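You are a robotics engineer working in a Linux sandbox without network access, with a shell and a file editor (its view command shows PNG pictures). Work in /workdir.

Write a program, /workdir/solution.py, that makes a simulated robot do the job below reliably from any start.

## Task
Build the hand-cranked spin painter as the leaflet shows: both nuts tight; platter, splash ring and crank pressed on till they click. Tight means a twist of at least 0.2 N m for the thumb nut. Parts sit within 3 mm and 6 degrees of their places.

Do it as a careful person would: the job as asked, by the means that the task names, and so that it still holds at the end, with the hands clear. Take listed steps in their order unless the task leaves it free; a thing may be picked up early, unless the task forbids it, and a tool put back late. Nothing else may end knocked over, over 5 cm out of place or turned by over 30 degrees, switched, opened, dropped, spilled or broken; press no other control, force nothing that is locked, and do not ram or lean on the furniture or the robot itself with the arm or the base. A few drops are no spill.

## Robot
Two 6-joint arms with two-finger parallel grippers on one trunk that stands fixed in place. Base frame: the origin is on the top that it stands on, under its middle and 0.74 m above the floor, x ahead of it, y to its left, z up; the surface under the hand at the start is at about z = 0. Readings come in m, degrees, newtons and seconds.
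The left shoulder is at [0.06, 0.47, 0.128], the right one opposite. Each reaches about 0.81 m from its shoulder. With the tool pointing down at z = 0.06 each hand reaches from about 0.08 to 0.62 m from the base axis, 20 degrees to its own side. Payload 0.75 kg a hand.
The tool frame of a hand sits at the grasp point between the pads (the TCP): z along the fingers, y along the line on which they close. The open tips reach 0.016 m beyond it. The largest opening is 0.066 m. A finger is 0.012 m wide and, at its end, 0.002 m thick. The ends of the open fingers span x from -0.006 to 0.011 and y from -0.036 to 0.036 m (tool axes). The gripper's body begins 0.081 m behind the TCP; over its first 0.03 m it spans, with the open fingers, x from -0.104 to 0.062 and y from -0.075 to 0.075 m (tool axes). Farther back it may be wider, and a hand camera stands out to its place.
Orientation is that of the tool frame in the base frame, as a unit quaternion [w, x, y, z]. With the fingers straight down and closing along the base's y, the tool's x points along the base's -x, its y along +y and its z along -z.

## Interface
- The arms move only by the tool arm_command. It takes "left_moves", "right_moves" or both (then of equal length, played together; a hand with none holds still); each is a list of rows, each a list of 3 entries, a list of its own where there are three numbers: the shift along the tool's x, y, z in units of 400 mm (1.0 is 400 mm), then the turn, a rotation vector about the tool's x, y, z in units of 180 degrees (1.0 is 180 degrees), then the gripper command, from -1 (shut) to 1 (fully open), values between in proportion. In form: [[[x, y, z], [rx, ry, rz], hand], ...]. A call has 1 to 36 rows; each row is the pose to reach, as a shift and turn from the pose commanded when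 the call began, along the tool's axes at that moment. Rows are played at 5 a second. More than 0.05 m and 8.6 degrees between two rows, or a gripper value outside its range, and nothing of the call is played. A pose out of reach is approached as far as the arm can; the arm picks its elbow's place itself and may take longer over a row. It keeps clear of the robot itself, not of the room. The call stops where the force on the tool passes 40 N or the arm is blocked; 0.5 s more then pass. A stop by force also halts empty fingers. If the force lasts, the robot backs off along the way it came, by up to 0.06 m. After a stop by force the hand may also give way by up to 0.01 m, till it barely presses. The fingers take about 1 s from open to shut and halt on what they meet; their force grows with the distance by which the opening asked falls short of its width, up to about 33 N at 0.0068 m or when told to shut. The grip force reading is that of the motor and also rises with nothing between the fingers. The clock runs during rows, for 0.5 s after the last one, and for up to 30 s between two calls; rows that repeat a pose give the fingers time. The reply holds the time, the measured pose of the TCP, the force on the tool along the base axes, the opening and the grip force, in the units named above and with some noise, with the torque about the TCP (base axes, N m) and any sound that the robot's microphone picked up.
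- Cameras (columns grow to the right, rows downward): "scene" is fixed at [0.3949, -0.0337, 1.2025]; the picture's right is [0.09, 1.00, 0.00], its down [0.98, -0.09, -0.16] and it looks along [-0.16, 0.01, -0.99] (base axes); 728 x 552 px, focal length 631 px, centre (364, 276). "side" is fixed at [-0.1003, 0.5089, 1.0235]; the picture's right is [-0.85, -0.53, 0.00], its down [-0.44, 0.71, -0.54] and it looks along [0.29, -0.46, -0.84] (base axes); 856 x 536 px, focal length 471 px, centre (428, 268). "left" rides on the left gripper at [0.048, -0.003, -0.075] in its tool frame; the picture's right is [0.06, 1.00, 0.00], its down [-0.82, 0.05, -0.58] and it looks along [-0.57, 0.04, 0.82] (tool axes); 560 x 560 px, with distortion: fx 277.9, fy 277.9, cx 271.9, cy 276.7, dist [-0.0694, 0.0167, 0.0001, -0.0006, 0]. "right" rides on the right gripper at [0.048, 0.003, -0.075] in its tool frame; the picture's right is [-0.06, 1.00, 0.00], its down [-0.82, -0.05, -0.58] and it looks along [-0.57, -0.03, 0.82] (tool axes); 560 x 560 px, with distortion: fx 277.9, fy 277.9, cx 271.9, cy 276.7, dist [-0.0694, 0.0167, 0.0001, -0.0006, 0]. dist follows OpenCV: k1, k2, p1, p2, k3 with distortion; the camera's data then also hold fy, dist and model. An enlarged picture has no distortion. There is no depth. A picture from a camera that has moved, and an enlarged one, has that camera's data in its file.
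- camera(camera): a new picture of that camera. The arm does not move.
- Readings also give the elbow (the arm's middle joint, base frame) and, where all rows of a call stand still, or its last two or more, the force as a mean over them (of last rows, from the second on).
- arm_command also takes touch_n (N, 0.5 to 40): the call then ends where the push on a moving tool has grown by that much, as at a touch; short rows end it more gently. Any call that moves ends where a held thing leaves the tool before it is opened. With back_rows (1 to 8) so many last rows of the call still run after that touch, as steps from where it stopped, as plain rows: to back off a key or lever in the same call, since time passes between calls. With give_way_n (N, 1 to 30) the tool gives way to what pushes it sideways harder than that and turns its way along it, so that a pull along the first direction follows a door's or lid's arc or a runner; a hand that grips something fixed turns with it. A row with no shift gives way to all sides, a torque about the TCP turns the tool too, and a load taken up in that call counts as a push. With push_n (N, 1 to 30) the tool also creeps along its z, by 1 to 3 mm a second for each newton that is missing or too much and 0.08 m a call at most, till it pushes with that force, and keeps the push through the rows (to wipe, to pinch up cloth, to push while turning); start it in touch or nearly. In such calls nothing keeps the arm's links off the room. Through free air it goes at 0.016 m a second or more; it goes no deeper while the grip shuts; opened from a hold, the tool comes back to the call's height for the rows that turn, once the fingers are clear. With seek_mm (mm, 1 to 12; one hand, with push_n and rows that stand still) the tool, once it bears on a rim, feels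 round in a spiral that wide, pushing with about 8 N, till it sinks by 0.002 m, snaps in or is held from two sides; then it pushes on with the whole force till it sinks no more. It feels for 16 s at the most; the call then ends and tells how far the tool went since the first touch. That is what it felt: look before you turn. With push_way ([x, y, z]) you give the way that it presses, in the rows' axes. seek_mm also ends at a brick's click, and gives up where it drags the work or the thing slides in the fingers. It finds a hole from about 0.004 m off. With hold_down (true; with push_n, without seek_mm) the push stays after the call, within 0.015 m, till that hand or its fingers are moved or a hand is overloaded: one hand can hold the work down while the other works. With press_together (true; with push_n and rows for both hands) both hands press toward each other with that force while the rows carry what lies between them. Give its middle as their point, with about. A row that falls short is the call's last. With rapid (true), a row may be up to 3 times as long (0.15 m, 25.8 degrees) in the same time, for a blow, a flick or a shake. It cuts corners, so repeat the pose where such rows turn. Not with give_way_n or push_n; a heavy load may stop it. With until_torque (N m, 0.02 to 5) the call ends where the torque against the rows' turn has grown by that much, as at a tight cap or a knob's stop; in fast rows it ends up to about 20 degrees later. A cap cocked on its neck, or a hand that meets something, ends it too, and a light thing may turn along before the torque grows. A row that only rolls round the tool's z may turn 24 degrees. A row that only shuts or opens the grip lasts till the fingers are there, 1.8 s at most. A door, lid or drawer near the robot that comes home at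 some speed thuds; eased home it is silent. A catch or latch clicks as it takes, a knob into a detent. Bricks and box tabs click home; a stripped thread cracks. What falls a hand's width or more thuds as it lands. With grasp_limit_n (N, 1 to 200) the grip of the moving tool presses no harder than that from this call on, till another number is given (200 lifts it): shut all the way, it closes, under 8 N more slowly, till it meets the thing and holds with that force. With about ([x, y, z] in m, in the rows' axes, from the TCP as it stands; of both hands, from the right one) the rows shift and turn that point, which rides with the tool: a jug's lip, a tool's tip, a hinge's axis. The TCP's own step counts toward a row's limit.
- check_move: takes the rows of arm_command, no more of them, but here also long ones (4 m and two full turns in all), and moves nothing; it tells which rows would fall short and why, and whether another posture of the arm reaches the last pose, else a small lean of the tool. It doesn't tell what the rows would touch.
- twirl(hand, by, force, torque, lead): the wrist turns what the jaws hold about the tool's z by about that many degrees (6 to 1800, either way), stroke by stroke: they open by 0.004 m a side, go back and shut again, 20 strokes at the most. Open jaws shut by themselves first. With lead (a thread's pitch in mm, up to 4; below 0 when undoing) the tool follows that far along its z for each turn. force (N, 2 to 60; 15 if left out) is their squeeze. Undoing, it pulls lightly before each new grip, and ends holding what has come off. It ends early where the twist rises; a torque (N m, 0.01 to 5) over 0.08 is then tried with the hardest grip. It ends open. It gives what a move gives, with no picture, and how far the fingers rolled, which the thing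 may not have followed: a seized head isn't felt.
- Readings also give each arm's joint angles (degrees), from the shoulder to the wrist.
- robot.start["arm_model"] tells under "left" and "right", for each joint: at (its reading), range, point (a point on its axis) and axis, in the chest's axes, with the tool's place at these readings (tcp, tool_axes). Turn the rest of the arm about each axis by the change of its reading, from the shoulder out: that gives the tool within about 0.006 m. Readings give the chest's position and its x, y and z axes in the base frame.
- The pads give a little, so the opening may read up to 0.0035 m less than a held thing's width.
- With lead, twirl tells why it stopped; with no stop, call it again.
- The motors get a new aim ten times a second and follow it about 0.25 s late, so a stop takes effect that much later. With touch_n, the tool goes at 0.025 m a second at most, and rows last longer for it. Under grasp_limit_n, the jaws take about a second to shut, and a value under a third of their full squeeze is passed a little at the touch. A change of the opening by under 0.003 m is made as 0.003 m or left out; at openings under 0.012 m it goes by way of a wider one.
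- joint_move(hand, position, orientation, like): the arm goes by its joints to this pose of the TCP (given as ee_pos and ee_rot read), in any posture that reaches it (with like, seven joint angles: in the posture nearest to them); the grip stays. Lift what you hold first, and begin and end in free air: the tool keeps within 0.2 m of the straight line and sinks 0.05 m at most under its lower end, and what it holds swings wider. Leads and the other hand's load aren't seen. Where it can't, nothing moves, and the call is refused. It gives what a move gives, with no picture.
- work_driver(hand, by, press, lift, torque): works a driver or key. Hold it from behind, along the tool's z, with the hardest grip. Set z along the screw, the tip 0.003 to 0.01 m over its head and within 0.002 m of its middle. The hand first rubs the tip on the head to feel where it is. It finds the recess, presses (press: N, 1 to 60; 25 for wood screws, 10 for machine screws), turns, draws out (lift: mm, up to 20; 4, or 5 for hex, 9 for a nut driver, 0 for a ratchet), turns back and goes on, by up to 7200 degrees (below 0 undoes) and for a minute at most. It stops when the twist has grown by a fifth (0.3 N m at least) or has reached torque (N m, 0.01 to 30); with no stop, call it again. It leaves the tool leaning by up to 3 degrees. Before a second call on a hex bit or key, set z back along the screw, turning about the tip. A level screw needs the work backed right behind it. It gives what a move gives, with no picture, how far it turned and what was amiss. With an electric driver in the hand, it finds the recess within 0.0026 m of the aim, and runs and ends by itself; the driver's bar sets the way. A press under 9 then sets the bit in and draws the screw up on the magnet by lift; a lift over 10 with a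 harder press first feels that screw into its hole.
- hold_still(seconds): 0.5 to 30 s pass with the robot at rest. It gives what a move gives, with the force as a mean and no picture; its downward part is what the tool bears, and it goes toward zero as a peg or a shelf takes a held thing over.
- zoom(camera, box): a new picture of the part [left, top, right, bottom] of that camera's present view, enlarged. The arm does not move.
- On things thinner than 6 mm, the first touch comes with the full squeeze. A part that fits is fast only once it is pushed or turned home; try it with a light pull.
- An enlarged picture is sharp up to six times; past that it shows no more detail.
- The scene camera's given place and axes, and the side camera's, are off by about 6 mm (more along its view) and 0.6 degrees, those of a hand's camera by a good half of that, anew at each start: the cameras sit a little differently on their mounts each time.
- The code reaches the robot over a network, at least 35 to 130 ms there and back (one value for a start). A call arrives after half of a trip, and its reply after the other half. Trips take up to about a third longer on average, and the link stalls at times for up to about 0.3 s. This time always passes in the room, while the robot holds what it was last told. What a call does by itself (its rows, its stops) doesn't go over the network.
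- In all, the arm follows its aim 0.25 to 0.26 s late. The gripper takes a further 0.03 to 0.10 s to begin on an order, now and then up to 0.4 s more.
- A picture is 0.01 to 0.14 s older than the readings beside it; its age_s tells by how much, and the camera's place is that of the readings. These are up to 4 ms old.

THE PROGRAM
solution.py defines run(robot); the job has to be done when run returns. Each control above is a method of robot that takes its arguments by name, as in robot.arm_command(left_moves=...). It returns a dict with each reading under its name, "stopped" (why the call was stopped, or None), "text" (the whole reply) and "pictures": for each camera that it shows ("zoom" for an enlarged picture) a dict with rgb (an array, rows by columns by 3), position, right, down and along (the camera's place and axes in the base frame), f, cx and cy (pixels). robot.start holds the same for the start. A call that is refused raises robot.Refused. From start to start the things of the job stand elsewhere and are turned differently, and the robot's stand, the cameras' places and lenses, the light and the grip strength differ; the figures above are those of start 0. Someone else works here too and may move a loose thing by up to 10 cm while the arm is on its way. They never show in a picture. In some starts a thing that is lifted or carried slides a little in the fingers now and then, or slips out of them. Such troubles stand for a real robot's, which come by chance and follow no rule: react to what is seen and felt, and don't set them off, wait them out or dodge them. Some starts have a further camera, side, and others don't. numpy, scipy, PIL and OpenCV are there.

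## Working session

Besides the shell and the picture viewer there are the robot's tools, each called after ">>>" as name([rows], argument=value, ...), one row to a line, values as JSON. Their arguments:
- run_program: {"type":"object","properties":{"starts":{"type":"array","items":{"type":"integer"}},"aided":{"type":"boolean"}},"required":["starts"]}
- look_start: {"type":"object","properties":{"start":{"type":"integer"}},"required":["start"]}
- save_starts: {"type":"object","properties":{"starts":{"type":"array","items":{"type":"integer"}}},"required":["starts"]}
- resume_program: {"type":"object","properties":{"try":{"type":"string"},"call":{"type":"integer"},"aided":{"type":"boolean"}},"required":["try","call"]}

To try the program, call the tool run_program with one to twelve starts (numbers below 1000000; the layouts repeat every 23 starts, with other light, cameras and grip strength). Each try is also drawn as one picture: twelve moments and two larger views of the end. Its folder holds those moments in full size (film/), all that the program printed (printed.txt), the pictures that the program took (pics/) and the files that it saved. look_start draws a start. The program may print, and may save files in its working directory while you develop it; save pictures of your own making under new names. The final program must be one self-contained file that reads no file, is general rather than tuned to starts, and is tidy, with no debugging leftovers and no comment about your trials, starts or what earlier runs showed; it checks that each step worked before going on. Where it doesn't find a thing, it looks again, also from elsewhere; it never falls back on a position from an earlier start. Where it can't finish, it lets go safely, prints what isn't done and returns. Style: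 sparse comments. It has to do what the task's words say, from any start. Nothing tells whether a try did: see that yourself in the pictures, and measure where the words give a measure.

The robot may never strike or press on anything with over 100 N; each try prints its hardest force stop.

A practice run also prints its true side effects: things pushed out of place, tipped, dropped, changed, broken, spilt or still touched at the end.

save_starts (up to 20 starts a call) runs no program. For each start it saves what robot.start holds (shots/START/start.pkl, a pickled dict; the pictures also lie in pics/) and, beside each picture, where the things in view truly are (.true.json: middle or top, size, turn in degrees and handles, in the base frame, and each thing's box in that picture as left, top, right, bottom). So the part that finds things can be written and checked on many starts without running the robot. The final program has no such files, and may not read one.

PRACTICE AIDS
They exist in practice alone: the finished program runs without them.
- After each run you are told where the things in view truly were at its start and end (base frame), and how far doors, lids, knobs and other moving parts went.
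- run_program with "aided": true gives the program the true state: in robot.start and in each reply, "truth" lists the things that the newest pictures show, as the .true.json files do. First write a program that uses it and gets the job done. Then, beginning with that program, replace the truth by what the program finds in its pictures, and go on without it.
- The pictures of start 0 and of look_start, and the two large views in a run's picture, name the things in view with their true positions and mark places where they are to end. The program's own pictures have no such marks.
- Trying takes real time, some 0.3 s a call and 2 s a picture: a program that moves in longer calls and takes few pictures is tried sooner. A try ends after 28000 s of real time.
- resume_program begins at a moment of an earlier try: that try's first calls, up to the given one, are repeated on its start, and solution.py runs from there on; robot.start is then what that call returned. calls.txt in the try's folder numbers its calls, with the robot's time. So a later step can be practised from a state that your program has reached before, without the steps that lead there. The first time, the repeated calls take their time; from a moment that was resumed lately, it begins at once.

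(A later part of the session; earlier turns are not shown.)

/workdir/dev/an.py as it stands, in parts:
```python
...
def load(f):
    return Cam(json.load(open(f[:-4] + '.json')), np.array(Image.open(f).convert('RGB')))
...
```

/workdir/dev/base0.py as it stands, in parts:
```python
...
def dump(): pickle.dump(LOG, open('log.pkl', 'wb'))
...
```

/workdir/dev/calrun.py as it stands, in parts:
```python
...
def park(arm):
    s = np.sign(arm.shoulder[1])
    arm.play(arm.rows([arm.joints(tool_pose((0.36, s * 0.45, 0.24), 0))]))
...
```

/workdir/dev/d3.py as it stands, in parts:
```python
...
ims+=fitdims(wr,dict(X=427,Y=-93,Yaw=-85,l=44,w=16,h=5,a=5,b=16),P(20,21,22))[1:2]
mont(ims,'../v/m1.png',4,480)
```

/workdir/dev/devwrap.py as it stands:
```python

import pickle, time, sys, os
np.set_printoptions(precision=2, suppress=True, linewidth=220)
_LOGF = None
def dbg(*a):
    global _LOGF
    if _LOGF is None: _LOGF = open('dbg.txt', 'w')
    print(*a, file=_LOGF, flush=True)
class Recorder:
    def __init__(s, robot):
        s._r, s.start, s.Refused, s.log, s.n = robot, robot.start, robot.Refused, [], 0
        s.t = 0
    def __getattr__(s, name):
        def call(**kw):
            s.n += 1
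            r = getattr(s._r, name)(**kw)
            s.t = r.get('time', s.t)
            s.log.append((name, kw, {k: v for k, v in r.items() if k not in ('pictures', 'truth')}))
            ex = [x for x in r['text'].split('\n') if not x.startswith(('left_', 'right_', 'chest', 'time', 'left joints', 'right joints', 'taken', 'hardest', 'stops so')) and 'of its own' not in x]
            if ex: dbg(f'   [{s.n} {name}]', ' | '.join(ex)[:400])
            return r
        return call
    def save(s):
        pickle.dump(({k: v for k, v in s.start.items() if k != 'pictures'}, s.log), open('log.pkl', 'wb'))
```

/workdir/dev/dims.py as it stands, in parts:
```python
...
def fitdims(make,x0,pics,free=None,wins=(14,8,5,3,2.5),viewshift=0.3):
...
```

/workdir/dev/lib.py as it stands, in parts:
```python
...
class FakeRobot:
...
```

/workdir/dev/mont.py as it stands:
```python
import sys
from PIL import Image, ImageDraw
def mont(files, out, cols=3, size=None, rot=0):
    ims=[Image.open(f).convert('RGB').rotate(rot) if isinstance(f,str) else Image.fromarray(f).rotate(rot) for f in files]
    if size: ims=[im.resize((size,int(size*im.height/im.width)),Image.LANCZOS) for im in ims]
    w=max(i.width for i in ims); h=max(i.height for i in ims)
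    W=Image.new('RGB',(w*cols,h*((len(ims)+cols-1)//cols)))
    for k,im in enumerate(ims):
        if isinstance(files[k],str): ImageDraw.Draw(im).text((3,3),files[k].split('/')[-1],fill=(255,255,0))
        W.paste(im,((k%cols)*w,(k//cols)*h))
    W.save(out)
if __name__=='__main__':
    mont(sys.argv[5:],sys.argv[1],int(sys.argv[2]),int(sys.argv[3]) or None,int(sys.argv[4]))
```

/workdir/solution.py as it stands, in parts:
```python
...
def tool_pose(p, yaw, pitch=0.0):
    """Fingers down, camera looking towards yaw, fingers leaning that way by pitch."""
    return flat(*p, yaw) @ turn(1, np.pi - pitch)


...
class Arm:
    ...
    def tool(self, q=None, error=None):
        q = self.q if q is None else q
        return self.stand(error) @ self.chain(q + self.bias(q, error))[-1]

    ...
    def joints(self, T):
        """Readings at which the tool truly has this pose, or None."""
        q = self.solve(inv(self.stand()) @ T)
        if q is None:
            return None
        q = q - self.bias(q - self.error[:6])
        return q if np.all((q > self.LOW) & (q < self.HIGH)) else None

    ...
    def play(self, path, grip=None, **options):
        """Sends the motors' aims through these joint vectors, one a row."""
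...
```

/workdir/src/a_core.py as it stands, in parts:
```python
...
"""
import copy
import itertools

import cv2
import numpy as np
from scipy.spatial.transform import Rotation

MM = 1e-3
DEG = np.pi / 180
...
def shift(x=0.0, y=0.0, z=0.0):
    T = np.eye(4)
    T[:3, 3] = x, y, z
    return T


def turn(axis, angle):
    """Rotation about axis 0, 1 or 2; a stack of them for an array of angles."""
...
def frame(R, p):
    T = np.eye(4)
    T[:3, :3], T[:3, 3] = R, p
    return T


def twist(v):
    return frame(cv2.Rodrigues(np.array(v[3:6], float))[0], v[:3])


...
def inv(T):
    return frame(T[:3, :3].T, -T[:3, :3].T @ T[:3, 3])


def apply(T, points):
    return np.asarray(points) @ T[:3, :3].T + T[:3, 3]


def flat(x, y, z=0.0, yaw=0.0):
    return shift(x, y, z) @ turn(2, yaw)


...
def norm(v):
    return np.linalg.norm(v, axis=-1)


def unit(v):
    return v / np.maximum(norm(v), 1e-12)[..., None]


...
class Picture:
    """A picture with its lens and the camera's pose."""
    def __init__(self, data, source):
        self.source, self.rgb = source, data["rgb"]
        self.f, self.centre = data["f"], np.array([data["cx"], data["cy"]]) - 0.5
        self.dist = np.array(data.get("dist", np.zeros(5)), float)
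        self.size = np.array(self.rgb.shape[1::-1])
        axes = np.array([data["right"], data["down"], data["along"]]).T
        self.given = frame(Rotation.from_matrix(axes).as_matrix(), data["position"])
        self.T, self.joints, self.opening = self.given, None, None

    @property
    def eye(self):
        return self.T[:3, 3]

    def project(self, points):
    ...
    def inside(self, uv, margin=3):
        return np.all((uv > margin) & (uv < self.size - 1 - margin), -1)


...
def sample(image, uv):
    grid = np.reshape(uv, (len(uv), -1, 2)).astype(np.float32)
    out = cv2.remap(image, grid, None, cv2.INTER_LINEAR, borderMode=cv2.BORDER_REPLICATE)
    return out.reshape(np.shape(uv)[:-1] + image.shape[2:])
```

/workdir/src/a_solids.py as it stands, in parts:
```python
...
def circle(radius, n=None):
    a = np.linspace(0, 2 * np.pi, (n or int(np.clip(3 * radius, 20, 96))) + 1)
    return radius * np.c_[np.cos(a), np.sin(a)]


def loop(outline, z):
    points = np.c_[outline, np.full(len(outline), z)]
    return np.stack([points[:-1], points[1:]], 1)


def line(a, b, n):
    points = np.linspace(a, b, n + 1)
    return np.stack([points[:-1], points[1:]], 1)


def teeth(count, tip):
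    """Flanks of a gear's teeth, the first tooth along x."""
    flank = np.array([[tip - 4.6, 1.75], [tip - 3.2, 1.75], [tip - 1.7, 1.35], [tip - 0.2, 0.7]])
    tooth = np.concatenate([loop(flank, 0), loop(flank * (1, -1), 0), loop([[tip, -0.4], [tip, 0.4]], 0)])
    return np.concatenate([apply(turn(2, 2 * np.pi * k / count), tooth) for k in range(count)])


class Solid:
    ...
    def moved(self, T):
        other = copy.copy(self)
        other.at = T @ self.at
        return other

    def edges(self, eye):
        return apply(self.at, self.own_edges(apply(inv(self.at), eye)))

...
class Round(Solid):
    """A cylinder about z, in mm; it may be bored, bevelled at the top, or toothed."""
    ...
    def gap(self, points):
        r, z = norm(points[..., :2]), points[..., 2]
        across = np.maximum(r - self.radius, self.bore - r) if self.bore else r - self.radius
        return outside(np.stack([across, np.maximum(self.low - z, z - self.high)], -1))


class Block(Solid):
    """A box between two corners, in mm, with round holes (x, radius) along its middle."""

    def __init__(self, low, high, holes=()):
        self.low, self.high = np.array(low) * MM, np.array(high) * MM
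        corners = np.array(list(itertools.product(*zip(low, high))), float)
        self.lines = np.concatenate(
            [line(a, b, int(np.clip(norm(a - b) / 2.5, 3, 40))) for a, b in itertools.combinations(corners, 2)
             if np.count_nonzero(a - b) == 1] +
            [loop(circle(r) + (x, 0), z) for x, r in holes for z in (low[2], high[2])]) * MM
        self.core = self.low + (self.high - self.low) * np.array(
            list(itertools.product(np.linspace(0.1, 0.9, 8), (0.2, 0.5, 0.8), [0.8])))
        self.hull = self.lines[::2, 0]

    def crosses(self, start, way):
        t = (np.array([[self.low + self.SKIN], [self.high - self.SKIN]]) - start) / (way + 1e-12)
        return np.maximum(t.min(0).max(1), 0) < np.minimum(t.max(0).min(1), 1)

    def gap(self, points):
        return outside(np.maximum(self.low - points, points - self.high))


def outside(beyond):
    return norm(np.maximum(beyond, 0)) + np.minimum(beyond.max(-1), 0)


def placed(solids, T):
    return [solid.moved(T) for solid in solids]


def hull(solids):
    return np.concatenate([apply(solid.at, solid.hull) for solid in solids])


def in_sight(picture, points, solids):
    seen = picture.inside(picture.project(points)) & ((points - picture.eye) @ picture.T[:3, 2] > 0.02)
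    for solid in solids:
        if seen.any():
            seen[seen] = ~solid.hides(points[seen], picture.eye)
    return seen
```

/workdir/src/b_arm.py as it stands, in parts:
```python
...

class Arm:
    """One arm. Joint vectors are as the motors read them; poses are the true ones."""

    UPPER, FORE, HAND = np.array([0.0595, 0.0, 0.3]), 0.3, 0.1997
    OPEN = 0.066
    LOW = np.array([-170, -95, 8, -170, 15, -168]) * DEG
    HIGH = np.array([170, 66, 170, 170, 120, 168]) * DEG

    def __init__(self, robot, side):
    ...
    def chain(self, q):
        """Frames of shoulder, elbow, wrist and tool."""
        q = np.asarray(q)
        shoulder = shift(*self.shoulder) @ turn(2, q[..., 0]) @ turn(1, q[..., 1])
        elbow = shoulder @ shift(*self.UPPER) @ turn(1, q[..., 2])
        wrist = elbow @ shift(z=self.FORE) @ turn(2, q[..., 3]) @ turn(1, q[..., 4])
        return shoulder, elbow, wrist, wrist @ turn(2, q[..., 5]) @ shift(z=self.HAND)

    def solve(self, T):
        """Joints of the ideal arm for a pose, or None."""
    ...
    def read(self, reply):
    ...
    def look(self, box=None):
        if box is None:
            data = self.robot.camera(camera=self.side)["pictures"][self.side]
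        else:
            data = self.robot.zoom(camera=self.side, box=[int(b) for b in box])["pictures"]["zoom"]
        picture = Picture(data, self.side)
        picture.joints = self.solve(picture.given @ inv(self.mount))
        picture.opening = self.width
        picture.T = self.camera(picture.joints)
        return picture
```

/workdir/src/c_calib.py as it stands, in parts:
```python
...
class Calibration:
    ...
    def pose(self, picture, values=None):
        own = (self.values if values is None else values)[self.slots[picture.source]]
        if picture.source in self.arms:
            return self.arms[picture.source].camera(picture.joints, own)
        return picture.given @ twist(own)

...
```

```bash
cd /workdir; python - <<'EOF'
s=open('src/a_solids.py').read()
a=s.index('class Block(Solid):'); b=s.index('def placed(')
s=s[:a]+'''class Convex(Solid):
    """The hull of some corners, in mm."""

    def __init__(self, corners):
        self.planes = np.unique(ConvexHull(np.array(corners) * MM).equations.round(7), axis=0)

    def crosses(self, start, way):
        slope = way @ self.planes[:, :3].T + 1e-12
        t = -(start @ self.planes[:, :3].T + self.planes[:, 3] + self.SKIN) / slope
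        return np.where(slope < 0, t, 0).max(1).clip(0) < np.where(slope > 0, t, 1).min(1).clip(max=1)

    def gap(self, points):
        beyond = points @ self.planes[:, :3].T + self.planes[:, 3]
        return beyond.max(-1)


class Block(Convex):
    """A box between two corners, in mm, with round holes (x, radius) along its middle."""

    def __init__(self, low, high, holes=()):
        corners = np.array(list(itertools.product(*zip(low, high))), float)
        super().__init__(corners)
        self.lines = np.concatenate(
            [line(a, b, int(np.clip(norm(a - b) / 2.5, 3, 40))) for a, b in itertools.combinations(corners, 2)
             if np.count_nonzero(a - b) == 1] +
            [loop(circle(r) + (x, 0), high[2]) for x, r in holes]) * MM
        shares = np.array(list(itertools.product(np.linspace(0.1, 0.9, 8), (0.2, 0.5, 0.8), [0.8])))
        self.core = (corners[0] + (corners[-1] - corners[0]) * shares) * MM
        self.hull = self.lines[::2, 0]


'''+s[b:]
s=s.replace('''        return outside(np.stack([across, np.maximum(self.low - z, z - self.high)], -1))''','''        along = np.maximum(self.low - z, z - self.high)
        return np.hypot(across.clip(0), along.clip(0)) + np.maximum(across, along).clip(max=0)''')
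s=s.replace('''    flank = np.array([[tip - 4.6, 1.75], [tip - 3.2, 1.75], [tip - 1.7, 1.35], [tip - 0.2, 0.7]])''','''    widths = (1.2, 1.4, 1.2, 0.5) if count < 20 else (2.0, 1.75, 1.3, 0.6)
    flank = np.c_[tip - np.array([4.6, 3.2, 1.7, 0.1]), widths]''')
open('src/a_solids.py','w').write(s)
s=open('src/a_core.py').read()
s=s.replace("from scipy.spatial.transform","from scipy.spatial import ConvexHull\nfrom scipy.spatial.transform").replace("import copy\n","import copy\nimport functools\n")
s=s.replace('''        self.T, self.joints, self.opening = self.given, None, None
''','''        self.T, self.joints, self.fingers = self.given, None, []

    @functools.cached_property
    def tones(self):
        return cv2.GaussianBlur(np.log(self.rgb.astype(np.float32) + 20), (0, 0), 0.7)

    @property
    def blinds(self):
        return placed(self.fingers, self.T)
''')
open('src/a_core.py','w').write(s)
s=open('src/b_arm.py').read()
s=s.replace('''        picture.opening = self.width
''','''        picture.fingers = placed(fingers(self.width), inv(twist(self.error[6:12]) @ self.mount))
''')
s=s.replace('''class Arm:''','''PINCH = shift(3.5 * MM, 0, 16.5 * MM)
FINGER = [Convex([(-2, -0.5, 18), (10, -0.5, 19), (-2, 2.5, 17), (10, 2.5, 18),
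                  (-23, 7, -55), (28, 7, -55), (-23, 33, -55), (28, 33, -55)]),
          Convex(list(itertools.product((-23, 34), (6, 45), (-90, -50))))]


def fingers(width):
    """Both fingers, in the tool's frame."""
    one = placed(FINGER, shift(y=width / 2))
    return one + placed(one, np.diag([1.0, -1.0, 1.0, 1.0]))


class Arm:''')
open('src/b_arm.py','w').write(s)
EOF
cat > src/d_fit.py <<'EOF'


# ---------------------------------------------------------------- fitting shapes to pictures

def outline(solids, picture, others=()):
    """The pieces of edge that a picture shows, with their pixels and normals there."""
    pieces = np.concatenate([solid.edges(picture.eye) for solid in solids])
    pieces = pieces[in_sight(picture, pieces.mean(1), [*solids, *others, *picture.blinds])]
    ends = picture.project(pieces)
    return pieces.mean(1), unit(ends[:, 1] - ends[:, 0])[:, ::-1] * (1, -1)


def nudge(pivot, step):
    return pivot @ twist(step) @ inv(pivot)


def pixel_shifts(picture, points, pivot, spread):
    uv = picture.project(points)
    return uv, np.array([picture.project(apply(nudge(pivot, row), points)) - uv
                         for row in np.diag(1e-3 * spread)]) * 1e3


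def contrast(across, along):
    return np.maximum(across - along, 0) / (across + along + 0.07 ** 2)


def search(solids, T, picture, pivot, spread, others=()):
    """Tries a grid of small moves about the pivot. Returns the best pose, its score and the grid's steps."""
    points, normals = outline(placed(solids, T), picture, others)
    if len(points) < 10:
        return T, 0.0, spread
    every = 1 + len(points) // 160
    uv, shifts = pixel_shifts(picture, points[::every], pivot, spread)
    reach, cell = norm(shifts).mean(1), 1.0
    while np.prod(2 * np.floor(reach / cell) + 1) > 2500:
        cell *= 1.15
    counts = np.floor(reach / cell)
    grid = np.stack(np.meshgrid(*[np.arange(-n, n + 1) / max(n, 1) for n in counts]), -1).reshape(-1, 6)
    room = np.abs(shifts).sum(0) + 4 * cell
    low = np.maximum((uv - room).min(0), 0).astype(int)
    crop = picture.tones[low[1]:int((uv + room)[:, 1].max()), low[0]:int((uv + room)[:, 0].max())]
    crop = cv2.resize(crop, None, fx=1 / cell, fy=1 / cell, interpolation=cv2.INTER_AREA)
    gx, gy = cv2.Sobel(crop, -1, 1, 0, scale=0.25), cv2.Sobel(crop, -1, 0, 1, scale=0.25)
    xx, xy, yy = (gx * gx).sum(2), (gx * gy).sum(2), (gy * gy).sum(2)
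    angles = np.arange(8, dtype=np.float32)[:, None, None] * np.pi / 8
    across = (xx + yy + (xx - yy) * np.cos(2 * angles)) / 2 + xy * np.sin(2 * angles)
    maps = contrast(across, xx + yy - across) * np.minimum(0.6 + across ** 2 / (across ** 2 + 0.002), 1.4)
    bins = np.round(np.arctan2(*normals[::every].T[::-1]) * 8 / np.pi).astype(int) % 8
    at = ((uv - low + 0.5 + np.tensordot(grid, shifts, 1)) / cell).astype(int)
    scores = maps[bins, at[..., 1].clip(0, len(xx) - 1), at[..., 0].clip(0, xx.shape[1] - 1)].mean(1)
    scores *= 1 - 0.04 * (grid ** 2).sum(1)
    return nudge(pivot, grid[scores.argmax()] * spread) @ T, scores.max(), spread / np.maximum(counts, 1)


def nearest_edges(picture, uv, normals, window):
    """How far along each normal the likeliest edge lies, and how clear it is."""
    steps = np.arange(-window - 1, window + 1.01, 0.25)
    spots = uv[:, None] + steps[:, None] * normals[:, None]
    a, b, c = (sample(picture.tones, spots + k * normals[:, None, ::-1] * (1, -1)) for k in (-1, 0, 1))
    across = norm((a + b + c)[:, 8:] - (a + b + c)[:, :-8]) ** 2 / 9
    peak = np.pad((across[:, 1:-1] >= across[:, 2:]) & (across[:, 1:-1] >= across[:, :-2]), ((0, 0), (1, 1)))
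    clear = peak * contrast(across, norm(a - c)[:, 4:-4] ** 2) * np.exp(-(steps[4:-4] / window) ** 2)
    return steps[4:-4][clear.argmax(1)], clear.max(1)


def refine(solids, T, pictures, pivot, spread, others=(), windows=(4, 3, 2, 2)):
    """Draws the shape's edges onto the pictures'. Returns the pose and the share of edges that were met."""
    x, start = np.zeros(6), T
    for window in windows:
        rows = []
        for picture in pictures:
            points, normals = outline(placed(solids, T), picture, others)
            if len(points) >= 10:
                uv, shifts = pixel_shifts(picture, points, pivot, spread)
                rows.append(((shifts * normals).sum(2).T, *nearest_edges(picture, uv, normals, window)))
        if not rows:
            return start, 0.0
        J, gaps, clear = map(np.concatenate, zip(*rows))
        weighted = J.T * clear / (1 + (2.5 * gaps / window) ** 2) * min(1, 100 / len(gaps))
        x += np.linalg.solve(weighted @ J + 4 * np.eye(6), weighted @ gaps - 4 * x)
        T = nudge(pivot, x * spread) @ start
    return T, clear.mean()


def match(solids, T, picture, spread, pivot=None, others=()):
    """Finds a shape within `spread` (three shifts, three turns about the pivot) of a pose."""
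    spread = np.array(spread, float)
    at = shift(*T[:3, 3]) if pivot is None else pivot
    found, _, steps = search(solids, T, picture, at, spread, others)
    at = shift(*found[:3, 3]) if pivot is None else pivot
    found = search(solids, found, picture, at, np.minimum(2 * steps, spread), others)[0]
    return refine(solids, found, [picture], at, spread, others)
EOF
cat > src/e_kinds.py <<'EOF'


# ---------------------------------------------------------------- the kit

SMALL, MEDIUM, LARGE, POST = -58.6, -13.5, 66.5, 145.0


def lying(height, slope=0.0, side=1):
    return shift(z=height * MM) @ turn(1, slope * DEG) @ turn(0, side * np.pi / 2)


def inverted(height):
    return shift(z=height * MM) @ turn(0, np.pi)


class Kind:
    """A sort of part: z up from its underside, x along it. It looks alike every `period` degrees."""

    def __init__(self, name, paint, solids, period=0, rests=()):
        self.name, self.paint, self.solids, self.period = name, paint, solids, period * DEG
        self.rests = list(rests) or [np.eye(4)]
        points = hull(solids)
        self.height, self.radius = points[:, 2].max(), norm(points[:, :2]).max()


def gear(count, *steps):
    heights = [10] + [top for _, top in steps]
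    return [Round(1.25 * count + 2.3, 0, 10, count=count)] + [
        Round(radius, low, top, bevel=1) for (radius, top), low in zip(steps, heights)]


BASE = Kind("base", "brown", [Block((-165, -62.3, 0), (165, 62.3, 16))]
            + [Round(3, 16, 46, bevel=1, x=x) for x in (SMALL, MEDIUM, LARGE)]
            + [Round(4, 16, 76, bevel=1, x=x) for x in (-POST, POST)], 360)
COLLAR = Kind("axle collar", "white", [Round(10, 0, 8, bore=3.35)])
SMALL_GEAR = Kind("small gear", "blue", gear(12, (9.95, 27), (5.95, 50.5), (4, 60)), 30)
MEDIUM_GEAR = Kind("medium gear", "red", gear(24, (10, 26)), 15)
LARGE_GEAR = Kind("large gear", "yellow", gear(40, (12, 26), (7, 40), (4, 52)), 9)
SPACER = Kind("long spacer", "black", [Round(11, 0, 35, bore=4.45)])
BRIDGE = Kind("bridge plate", "white", [Block((-163, -24, 0), (163, 24, 8), [(-POST, 4.7), (POST, 4.7), (LARGE, 7.7)]),
                                        Round(12, 8, 17, bore=6.6, x=SMALL)], 360, [shift(z=12 * MM), np.eye(4)])
WASHER = Kind("washer", "white", [Round(12, 0, 2, bore=4.35)], 0, [shift(z=13 * MM)])
NUT = Kind("thumb nut", "brass", [Round(13.25, 2.8, 13.2, bore=4.3)])
TUB = Kind("splash tub", "pink", [Round(62, 0, 56, bore=58.85), Round(58.85, 0, 4, bore=15), Round(15.7, 4, 11, bore=12.55)])
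PLATTER = Kind("platter", "black", [Round(39.8, 12, 16, bevel=1), Block((-17, -17, 16), (17, 17, 24)),
                                    Block((-15, -15, 24), (15, 15, 26))], 90)
CANVAS = Kind("small blank canvas", "cream", [Block((-24.9, -24.9, 0), (24.9, 24.9, 17.5))], 90)
RING = Kind("splash ring", "white", [Round(66.1, 0, 9, bore=46.2), Round(49.4, 9, 22, bore=46.2)])
CRANK = Kind("crank", "green", [Round(12, 0, 14, bore=4.15), Block((10, -6.8, 0), (46.3, 6.8, 6.3)),
                                Round(8, 6.3, 33, bevel=1.5, x=38)], 360,
             [lying(12, 6), lying(12, 6, -1), np.eye(4)])
KINDS = [BASE, COLLAR, SMALL_GEAR, MEDIUM_GEAR, LARGE_GEAR, SPACER, BRIDGE, WASHER, NUT, TUB, PLATTER, CANVAS, RING, CRANK]
EOF
cd dev; cat >> lib.py <<'EOF'
def overlay(p,solids,others=(),scale=1,col=(0,255,255),im=None):
    if im is None: im=cv2.resize(p.rgb,None,fx=scale,fy=scale,interpolation=cv2.INTER_CUBIC)
    pts,_=outline(list(solids),p,others)
    for u in p.project(pts): cv2.circle(im,tuple(np.round(((u+.5)*scale-.5)*16).astype(int)),13,col,-1,cv2.LINE_AA,4)
    return im
KN={k.name:k for k in KINDS}; KN['spinner base']=BASE
def truth_pose(t):
    return flat(t['centre'][0],t['centre'][1],t['foot_top_z'][0],t['yaw']*DEG)
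EOF
cat > c1.py <<'EOF'
from lib import *
import matplotlib; matplotlib.use('Agg'); import matplotlib.pyplot as plt
rows=[]
def table_colour(p):
    g=np.stack(np.meshgrid(np.arange(0,.5,.01),np.arange(-.5,.5,.01),[0.]),-1).reshape(-1,3); uv=p.project(g); uv=uv[p.inside(uv)&((g-p.eye)@p.T[:3,2]>.02)]
    c=sample(p.tones,uv); c=c[(c[:,0]-c[:,2]>.15)&(c[:,1]>np.log(100))]
    return np.median(c,0)
for s in range(12):
    st=pickle.load(open(f'../shots/{s}/start.pkl','rb'))
    for cam,d in st['pictures'].items():
        p=Picture(d,cam); ref=table_colour(p)
        if cam in('left','right'): continue
        for t in json.load(open(f'../shots/{s}/pics/000_{cam}.true.json'))['things']:
            if 'box' not in t or t['name'] not in KN: continue
            k=KN[t['name']]; T,sc=match(k.solids,truth_pose(t),p,[.025,.025,0,0,0,0.05*(k.period>0)])
            if sc<.4: continue
            c=sample(p.tones,p.project(apply(T@k.solids[0].at,k.solids[0].core)))-ref
            rows.append((k.name,np.median(c,0),ref))
pickle.dump(rows,open('col.pkl','wb'))
for n in sorted({r[0] for r in rows}):
    c=np.array([r[1] for r in rows if r[0]==n]); f=np.c_[c.mean(1),c[:,0]-c[:,1],c[:,1]-c[:,2]]
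    print('%-20s'%n,len(c),'med',np.median(f,0),'min',f.min(0),'max',f.max(0))
c=np.array([r[2] for r in rows]); f=np.c_[c.mean(1),c[:,0]-c[:,1],c[:,1]-c[:,2]]; print('table',np.median(f,0),f.min(0),f.max(0))
EOF
sed -i '/matplotlib/d' c1.py; time python c1.py
```

```text
axle collar          64 med [ 0.33 -0.14 -0.24] min [-0.91 -0.22 -0.34] max [ 0.46 -0.11 -0.17]
base                 24 med [-0.5   0.06 -0.12] min [-0.59 -0.03 -0.21] max [-0.29  0.09 -0.06]
bridge plate         22 med [ 0.14 -0.14 -0.24] min [-0.62 -0.18 -0.29] max [ 0.49 -0.06 -0.08]
large gear           7 med [-0.2  -0.01  1.  ] min [-0.46 -0.03  0.85] max [-0.16  0.    1.02]
long spacer          47 med [-0.92 -0.1  -0.19] min [-1.2  -0.14 -0.27] max [-0.39 -0.03 -0.11]
medium gear          10 med [-0.48  0.76 -0.26] min [-0.74  0.54 -0.28] max [-0.31  0.83 -0.21]
small blank canvas   22 med [ 0.37 -0.14 -0.23] min [ 0.21 -0.22 -0.35] max [ 0.48 -0.12 -0.18]
small gear           3 med [-0.78 -0.49 -0.57] min [-0.91 -0.51 -0.64] max [-0.66 -0.4  -0.57]
splash tub           21 med [-0.16  0.33 -0.42] min [-0.52  0.17 -0.54] max [ 0.03  0.41 -0.32]
thumb nut            41 med [-0.39  0.08  0.53] min [-0.67 -0.15  0.16] max [0.38 0.18 0.61]
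washer               36 med [-0.09 -0.12 -0.22] min [-0.97 -0.15 -0.27] max [ 0.11  0.06 -0.07]
table [5.12 0.17 0.32] [4.95 0.12 0.23] [5.34 0.22 0.37]
real	0m4.822s
user	0m9.350s
sys	0m0.116s
```

```bash
cd /workdir/dev; python - <<'EOF'
from dims import *
from scipy.optimize import least_squares
st=pickle.load(open('../shots/4/start.pkl','rb')); p=Picture(st['pictures']['scene'],'scene'); print(list(st['pictures']))
uv=np.array([(178,56),(408,50),(403,183),(192,188)])*728/640
def pose(x): return flat(x[0],x[1],0,x[2])@turn(1,x[3])
def cor(x): return apply(pose(x),[(0,x[4],x[5]),(0,-x[4],x[5]),(0,-x[4],0),(0,x[4],0)])
x=least_squares(lambda x:(p.project(cor(x))-uv).ravel(),[.5,0,0,.5,.2,.3]).x; print(x*[1000,1000,57.3,57.3,1000,1000])
def sheet(d): return [Block((0,-d['w'],0),(.5,d['w'],d['h'])).moved(turn(1,d['t']*DEG))]
d=dict(X=x[0]*1000,Y=x[1]*1000,Yaw=x[2]/DEG,t=x[3]/DEG,w=x[4]*1000,h=x[5]*1000)
ps=[p]+[Picture(st['pictures'][c],c) for c in st['pictures'] if c=='side']
fitdims(sheet,d,ps,wins=(4,3,2.5),viewshift=20)
k=2.5;Y,Z=np.meshgrid(np.arange(230,-230,-1/k),np.arange(320,-20,-1/k))
im=sample(p.rgb,p.project(apply(pose(x),np.stack([0*Y,Y,Z],-1)*MM))).copy()
for z in range(0,320,20): cv2.putText(im,'-'+str(z),(0,int((320-z)*k)+4),0,.4,(255,0,0))
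for y in range(-220,230,20): cv2.putText(im,'|'+str(y),(int((230-y)*k)-1,12),0,.4,(255,0,0))
Image.fromarray(im).save('../v/m1.png')
EOF
```

```text
['scene', 'right', 'left', 'side']
[533.56  12.09  -0.37  52.41 234.08 277.39]
{'X': 534.5, 'Y': 10.47, 'Yaw': 0.19, 't': 50.55, 'w': 231.05, 'h': 277.97} med 0.75 off 3.19
```

View /workdir/v/m1.png

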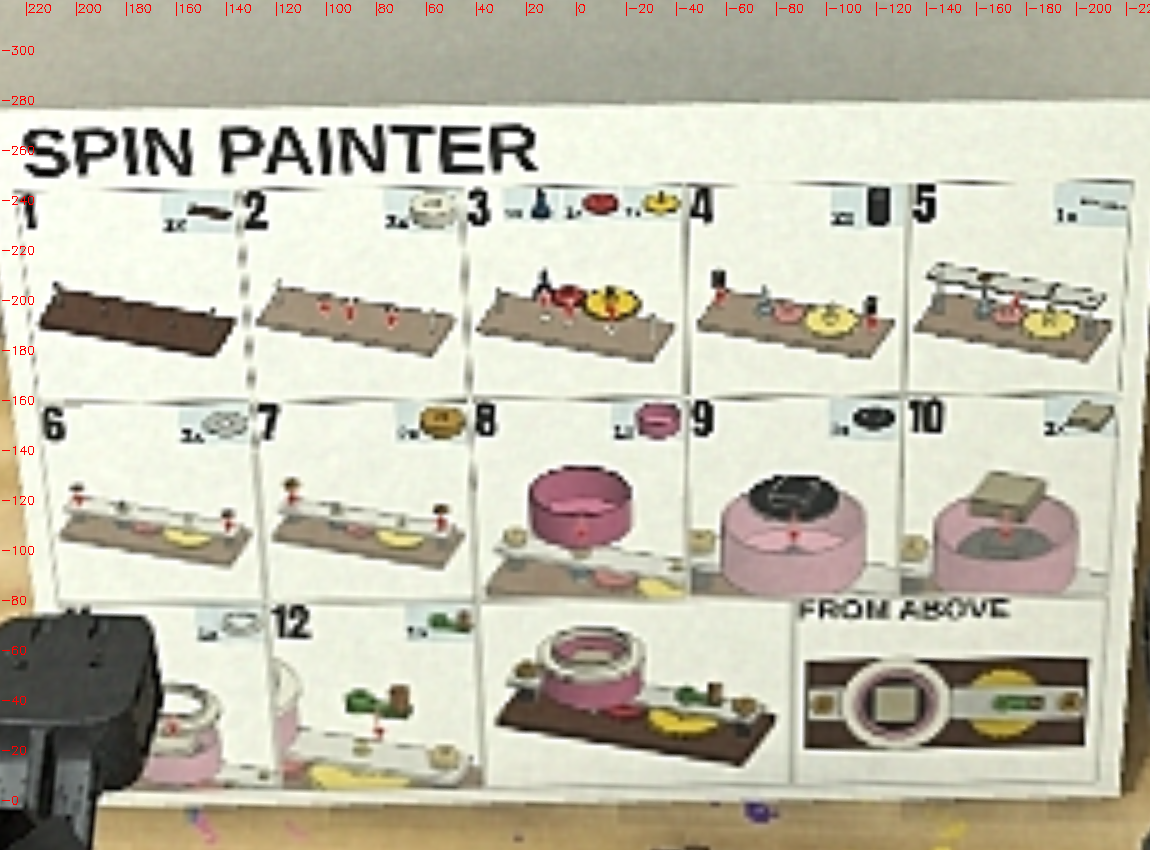

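```bash
cd /workdir/dev; python - <<'EOF'
from dims import *
from scipy.optimize import least_squares
st=pickle.load(open('../shots/2/start.pkl','rb')); p=Picture(st['pictures']['scene'],'scene'); q=Picture(st['pictures']['side'],'side')
uv=np.array([(668-640,95),(832-640,355)])*728/640
uq=np.array([(1471-1280,124),(1586-1280,117),(1619-1280,201),(1501-1280,229)])*856/640
def pose(x): return flat(x[0],x[1],0,x[2])@turn(1,x[3])
def cor(x): return apply(pose(x),[(0,x[4],x[5]),(0,-x[4],x[5]),(0,-x[4],0),(0,x[4],0)])
r=least_squares(lambda x:np.r_[(p.project(cor(x)[[0,3]])-uv).ravel(),(q.project(cor(x)[[0,2,3]])-uq[[0,2,3]]).ravel()],[.5,0,0,.5,.2,.3]); x=r.x; print(x*[1000,1000,57.3,57.3,1000,1000],r.fun)
st=pickle.load(open('../shots/4/start.pkl','rb')); p=Picture(st['pictures']['scene'],'scene')
uv=np.array([(178,56),(408,50),(403,183),(192,188)])*728/640
def sheet(d): return [Block((0,-d['w'],0),(.5,d['w'],d['h'])).moved(turn(1,d['t']*DEG))]
x=least_squares(lambda x:(p.project(cor(x))-uv).ravel()[:6],[.53,0,0,.5,.22,.3]).x; print(x*[1000,1000,57.3,57.3,1000,1000])
k=2;Y,Z=np.meshgrid(np.arange(240,-240,-1/k),np.arange(340,-20,-1/k))
im=sample(p.rgb,p.project(apply(pose(x),np.stack([0*Y,Y,Z],-1)*MM))).copy()
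for z in range(0,340,20): cv2.putText(im,'-'+str(z),(0,int((340-z)*k)+4),0,.4,(255,0,0))
for y in range(-220,230,20): cv2.putText(im,'|'+str(y),(int((240-y)*k)-1,12),0,.35,(255,0,0))
Image.fromarray(im).save('../v/m1.png')
EOF
```

```text
[499.26  48.97  -9.31  16.46 185.4  407.04] [  1.93  29.65  -4.94  -0.8   15.8  -58.55   1.81   8.74   9.42   2.48]
[532.4   10.6   -0.17  50.43 232.05 278.7 ]
```

View /workdir/v/m1.png

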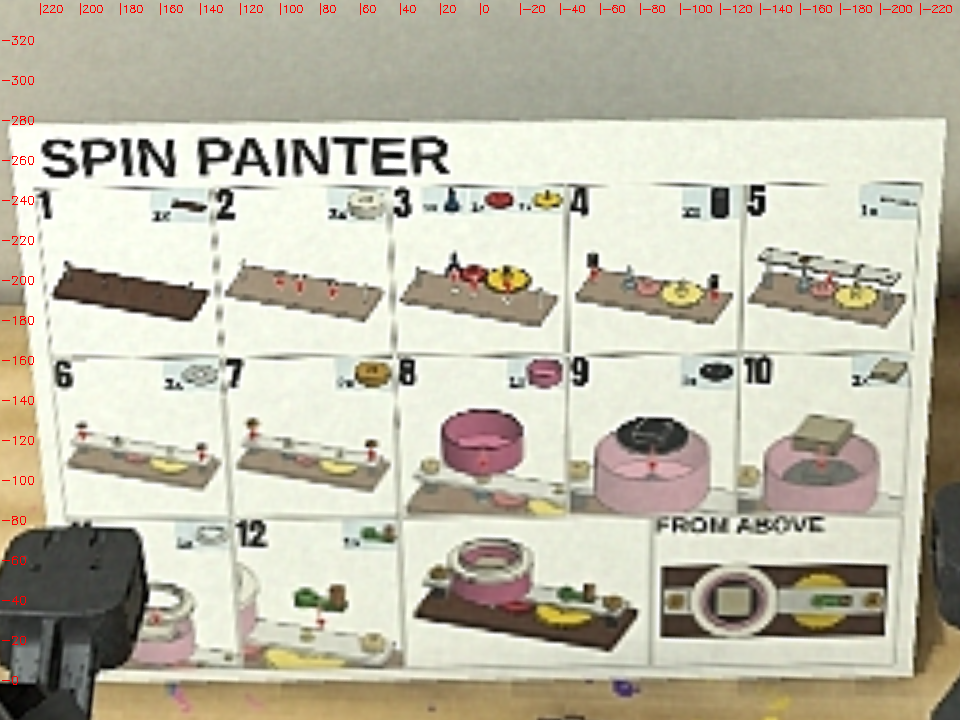

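```bash
cd /workdir/dev; python - <<'EOF'
from dims import *
from scipy.optimize import least_squares
def pose(x): return flat(x[0],x[1],0,x[2])@turn(1,x[3])
def cor(x): return apply(pose(x),[(0,x[4],x[5]),(0,-x[4],x[5]),(0,-x[4],0),(0,x[4],0)])
def sheet(d): return [Block((0,-d['w'],0),(.5,d['w'],d['h'])).moved(turn(1,d['t']*DEG))]
for s,uv in ((7,[(197,66),(378,24),(386,137),(236,178)]),(5,[(372,9),(528,151),(451,232),(321,109)])):
    st=pickle.load(open(f'../shots/{s}/start.pkl','rb')); p=Picture(st['pictures']['scene'],'scene'); uv=np.array(uv)*728/640
    r=least_squares(lambda x:(p.project(cor(x))-uv).ravel(),[.53,0,0,.5,.22,.3]); x=r.x; print(x*[1000,1000,57.3,57.3,1000,1000],r.fun)
k=2;Y,Z=np.meshgrid(np.arange(240,-240,-1/k),np.arange(340,-20,-1/k))
im=sample(p.rgb,p.project(apply(pose(x),np.stack([0*Y,Y,Z],-1)*MM))).copy()
for z in range(0,340,20): cv2.putText(im,'-'+str(z),(0,int((340-z)*k)+4),0,.4,(255,0,0))
for y in range(-220,230,20): cv2.putText(im,'|'+str(y),(int((240-y)*k)-1,12),0,.35,(255,0,0))
Image.fromarray(im).save('../v/m1.png')
EOF
```

```text
[ 534.79 -106.66    1.9    33.22  211.45  300.66] [ 1.45  0.94 -0.06 -1.36 -0.12  0.77 -1.53 -0.29]
[542.87 -81.84   0.62  27.85 208.9  303.12] [-0.21  0.2   0.46  0.07 -0.44 -0.2   0.13 -0.11]
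```

View /workdir/v/m1.png

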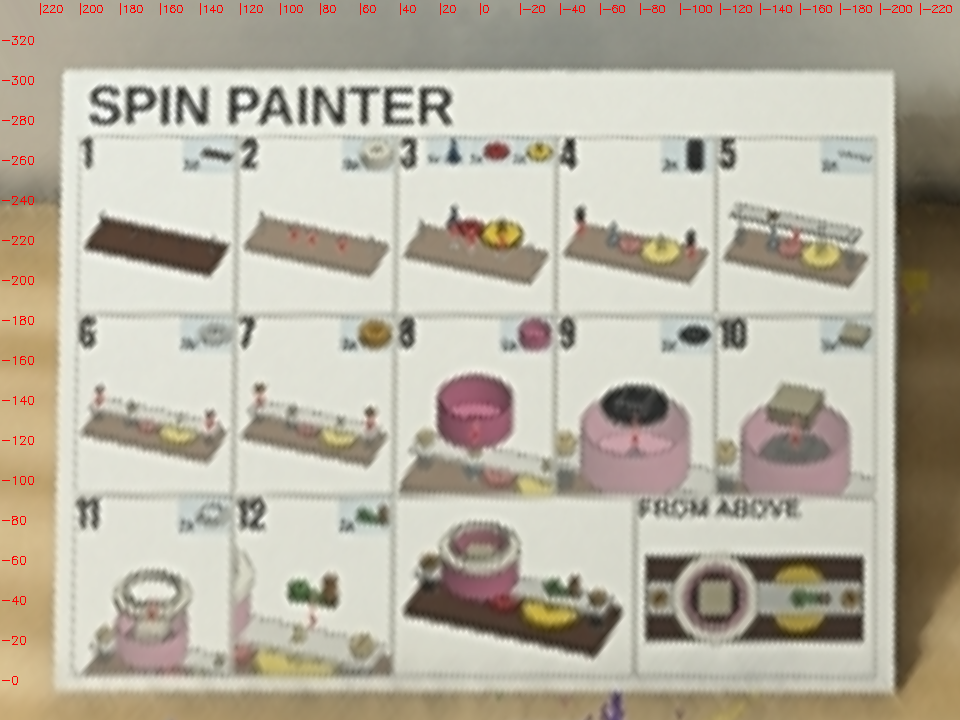

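```bash
cd /workdir/dev; cat > t6.py <<'EOF'
from lib import *
for run in ('../runs/007_start1','../runs/007_start4'):
    rb = FakeRobot(run); arm = Arm(rb,'right')
    views, links, Q, mount = pickle.load(open(run+'/cal.pkl','rb'))
    qr,qc,qp=[np.array([x[k] for x in Q]) for k in (1,2,3)]
    def U(q):
        s,e,w,t=arm.chain(q); com=(t@np.array([-0.01,0,-0.11,1]))[...,2]
        return 0.8*(s[...,2,3]+e[...,2,3])/2+0.9*(e[...,2,3]+w[...,2,3])/2+0.9*com
    tau=np.stack([(U(qr+d)-U(qr))/1e-5 for d in 1e-5*np.eye(6)],-1)*-9.81
    lag=(qr-qc)/DEG; s=np.sign(qc-qp)
    for j in range(6):
        m=np.abs(qc-qp)[:,j]>3*DEG; out=[]
        for F in ([s[:,j]],[s[:,j],tau[:,j]],[s[:,j],tau[:,j],s[:,j]*np.abs(tau[:,j])],[s[:,j],tau[:,j],s[:,j]*np.abs(tau[:,j]),1+0*s[:,j]],[s[:,j],tau[:,j],s[:,j]*np.abs(tau[:,j]),1+0*s[:,j],(qc-qp)[:,j]]):
            A=np.array(F).T[m]; c=np.linalg.lstsq(A,lag[m,j],rcond=1e-6)[0]; out.append('%.3f'%np.std(A@c-lag[m,j]))
            if len(F)==4: c4=c
        print(j+1,m.sum(),out,c4.round(3),'tau',tau[:,j].min().round(2),tau[:,j].max().round(2))
EOF
python t6.py
```

```text
1 55 ['0.195', '0.195', '0.195', '0.195', '0.143'] [-0.12  0.    0.   -0.01] tau -0.0 -0.0
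2 51 ['0.210', '0.239', '0.231', '0.129', '0.128'] [-0.21  0.14 -0.06 -1.05] tau 4.04 9.13
3 51 ['0.197', '0.196', '0.195', '0.195', '0.195'] [-0.66  0.1   0.07  0.  ] tau 3.41 4.3
4 52 ['0.349', '0.348', '0.338', '0.337', '0.336'] [ 0.08 -0.66 -1.24  0.09] tau -0.33 0.28
5 48 ['0.205', '0.186', '0.187', '0.183', '0.180'] [-0.04  0.63 -0.14 -0.15] tau -0.3 0.34
6 59 ['0.316', '0.313', '0.302', '0.302', '0.301'] [-0.19 -3.41 -9.83 -0.1 ] tau -0.03 0.03
1 55 ['0.145', '0.145', '0.145', '0.145', '0.123'] [-0.23  0.    0.    0.1 ] tau -0.0 -0.0
2 51 ['0.246', '0.221', '0.212', '0.116', '0.110'] [-0.21  0.18 -0.06 -0.98] tau 4.09 9.15
3 51 ['0.211', '0.212', '0.211', '0.211', '0.209'] [-0.5  -0.05  0.04  0.25] tau 3.42 4.29
4 52 ['0.313', '0.310', '0.299', '0.298', '0.298'] [ 0.07 -0.73 -1.26 -0.18] tau -0.32 0.28
5 48 ['0.202', '0.175', '0.176', '0.174', '0.171'] [-0.    0.83  0.14  0.09] tau -0.31 0.33
6 59 ['0.224', '0.218', '0.215', '0.215', '0.215'] [-0.27 -3.32 -4.89  0.04] tau -0.03 0.03
```

```bash
cd /workdir; cat > dev/e7.py <<'EOF'
def run(robot):
    robot = Recorder(robot)
    arm = Arm(robot, 'right'); L = Arm(robot, 'left'); park(L)
    for p, yaw in (((0.25, -0.2, 0.16), 50), ((0.25, 0.05, 0.13), 20)):
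        T = tool_pose(p, yaw * DEG); g = arm.joints(T)
        down = arm.joints(shift(z=-0.01) @ T) - g; s = np.where(down >= 0, 1, -1); s[[0, 3, 5]] = 1
        dbg('goal', g / DEG, 'down', down / DEG, s)
        arm.play(arm.rows([g])); dbg(' fast', (arm.q - g) / DEG)
        back = np.array([0.9, 2.0, 1.5, 1.2, 0.8, 1.2]) * DEG
        for n in (1, 1, 3, 3, 6, 6, 12, 12):
            arm.play([g - s * back] * 2 + list(np.linspace(g - s * back, g, n + 1)[1:])); dbg(' again', n, (arm.q - g) / DEG)
        last = arm.q.copy()
        for k in range(2):
            arm.play([arm.aim]); dbg(' still', (arm.q - last) / DEG); last = arm.q.copy()
        for k in range(7):
            arm.play([arm.aim + s * 0.06 * DEG]); dbg(' step', s * (arm.q - last) / DEG); last = arm.q.copy()
        for k in range(3):
            a = arm.aim.copy(); P0 = arm.tool()[:3, 3]
            arm.play(list(np.linspace(a, a + down * .6, 5)[1:])); dbg(' down', (arm.q - last) / DEG, (arm.tool()[:3, 3] - P0) / MM); last = arm.q.copy()
    robot.save()
EOF
cat src/*.py dev/devwrap.py dev/calrun.py dev/e7.py > solution.py
```

```text
(no output)
```

>>> run_program(starts=[1])

```text
start 1: the program ran to its end; ended at 65 s after 43 calls; force stops 0; side effects: none; picture: runs/009_start1/film.png
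truly, at the start (base frame, m): spinner base middle [0.304, 0.041, 0.038], turned -91.0 degrees; axle collar middle [0.163, -0.239, 0.004], turned 23.0 degrees; axle collar middle [0.256, -0.245, 0.004], turned -104.0 degrees; axle collar middle [0.105, -0.321, 0.004], turned 96.0 degrees; large gear middle [0.373, -0.226, 0.026], turned -90.0 degrees; medium gear middle [0.446, -0.415, 0.013], turned 97.0 degrees; small gear middle [0.221, -0.163, 0.03], turned 21.0 degrees; bridge plate middle [0.411, 0.012, 0.02], turned -89.0 degrees; long spacer middle [0.126, -0.062, 0.018], turned 134.0 degrees; washer middle [0.492, 0.01, 0.014], turned -86.0 degrees; long spacer middle [0.28, -0.475, 0.018], turned 134.0 degrees; washer middle [0.496, -0.041, 0.014], turned -86.0 degrees; splash tub middle [0.272, 0.311, 0.028], turned -90.0 degrees; small blank canvas middle [0.142, 0.104, 0.009], turned 60.0 degrees; thumb nut middle [0.48, 0.084, 0.007], turned -100.0 degrees; thumb nut middle [0.162, 0.036, 0.007], turned -52.0 degrees
truly, at the end (base frame, m): spinner base middle [0.304, 0.041, 0.038], turned -91.0 degrees; axle collar middle [0.163, -0.239, 0.004], turned 23.0 degrees; axle collar middle [0.256, -0.245, 0.004], turned -104.0 degrees; axle collar middle [0.105, -0.321, 0.004], turned 96.0 degrees; large gear middle [0.373, -0.226, 0.026], turned -90.0 degrees; medium gear middle [0.446, -0.415, 0.013], turned 97.0 degrees; small gear middle [0.221, -0.163, 0.03], turned 21.0 degrees; bridge plate middle [0.411, 0.012, 0.02], turned -89.0 degrees; long spacer middle [0.126, -0.062, 0.018], turned 134.0 degrees; washer middle [0.492, 0.01, 0.014], turned -86.0 degrees; long spacer middle [0.28, -0.475, 0.018], turned 134.0 degrees; washer middle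 [0.496, -0.041, 0.014], turned -86.0 degrees; splash tub middle [0.272, 0.311, 0.028], turned -90.0 degrees; small blank canvas middle [0.142, 0.104, 0.009], turned 60.0 degrees; thumb nut middle [0.48, 0.084, 0.007], turned -100.0 degrees; thumb nut middle [0.162, 0.036, 0.007], turned -52.0 degrees
```

```bash
cd /workdir; cat runs/009_start1/dbg.txt
```

```text
goal [ 54.87  -3.92 107.74  -0.    76.18   4.87] down [ 0.    0.48  1.43 -0.   -1.91  0.  ] [ 1  1  1  1 -1  1]
 fast [ 0.17  0.04  0.15  0.32 -0.09  0.13]
 again 1 [-0.36 -1.19  0.3   0.   -0.21 -0.27]
 again 1 [-0.32 -1.16  0.17  0.03 -0.08 -0.17]
 again 3 [-0.41 -1.13  0.25  0.08 -0.31 -0.77]
 again 3 [-0.45 -1.07  0.17  0.31 -0.27 -0.67]
 again 6 [-0.44 -0.96  0.03  0.21 -0.11 -0.67]
 again 6 [-0.33 -0.97  0.14  0.12 -0.4  -0.47]
 again 12 [-0.2  -0.97  0.13 -0.12 -0.3  -0.17]
 again 12 [-0.32 -0.91  0.23  0.23 -0.08 -0.17]
 still [0.01 0.11 0.02 0.01 0.01 0.  ]
 still [ 0.    0.01  0.01 -0.   -0.    0.  ]
 step [-0.03  0.01  0.01  0.08 -0.    0.  ]
 step [-0.01  0.02 -0.   -0.    0.11  0.  ]
 step [ 0.11 -0.04  0.08  0.01  0.09  0.  ]
 step [ 0.07  0.03  0.06 -0.02  0.25  0.1 ]
 step [0.11 0.14 0.02 0.01 0.11 0.1 ]
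 step [ 0.08  0.07  0.08 -0.01  0.13  0.1 ]
 step [0.2  0.04 0.25 0.   0.15 0.2 ]
 down [ 0.06  0.19  0.76 -0.02 -1.02  0.  ] [-0.23  0.19 -4.91]
 down [-0.01  0.26  0.91 -0.01 -1.17  0.  ] [-0.09 -0.28 -6.12]
 down [ 0.05  0.37  0.76  0.03 -1.05  0.  ] [-0.35  0.22 -5.91]
goal [69.93 45.44 38.12 -0.   96.43 49.93] down [ 0.   -0.37  2.6   0.   -2.23  0.  ] [ 1 -1  1  1 -1  1]
 fast [-0.15 -0.73  1.07 -0.01 -0.35 -0.43]
 again 1 [-0.21  1.3  -0.49 -0.29  0.08 -0.43]
 again 1 [-0.23  1.49 -1.13 -0.4   0.74 -0.13]
 again 3 [-0.26  1.49 -0.83 -0.31  0.44 -0.13]
 again 3 [-0.23  1.23 -0.25 -0.4   0.05 -0.13]
 again 6 [-0.17  1.04  0.06 -0.52 -0.34 -0.23]
 again 6 [-0.14  1.09  0.07 -0.51 -0.2  -0.03]
 again 12 [-0.25  1.48 -0.75 -0.51  0.32 -0.13]
 again 12 [-0.15  1.42 -0.35 -0.41  0.36 -0.03]
 still [ 0.01 -0.03 -0.01  0.    0.04  0.  ]
 still [-0.01  0.01 -0.05 -0.    0.05  0.  ]
 step [ 0.01  0.1  -0.    0.11  0.3   0.  ]
 step [0.02 0.31 0.5  0.01 0.3  0.1 ]
 step [ 0.13  0.04  0.03  0.01 -0.06  0.1 ]
 step [ 0.01  0.02 -0.01 -0.03 -0.    0.  ]
 step [ 0.14  0.05  0.03  0.02 -0.    0.1 ]
 step [ 0.01  0.   -0.07  0.6  -0.22  0.  ]
 step [ 0.    0.03 -0.18  0.   -0.14  0.  ]
 down [ 0.01 -0.01  0.9   0.   -1.1   0.  ] [ 0.3  1.1 -4.6]
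 down [-0.01 -0.09  1.65 -0.   -1.46  0.  ] [ 0.08 -0.05 -7.7 ]
 down [ 0.01 -0.07  1.39  0.01 -1.33  0.  ] [-0.1   0.18 -6.59]
```

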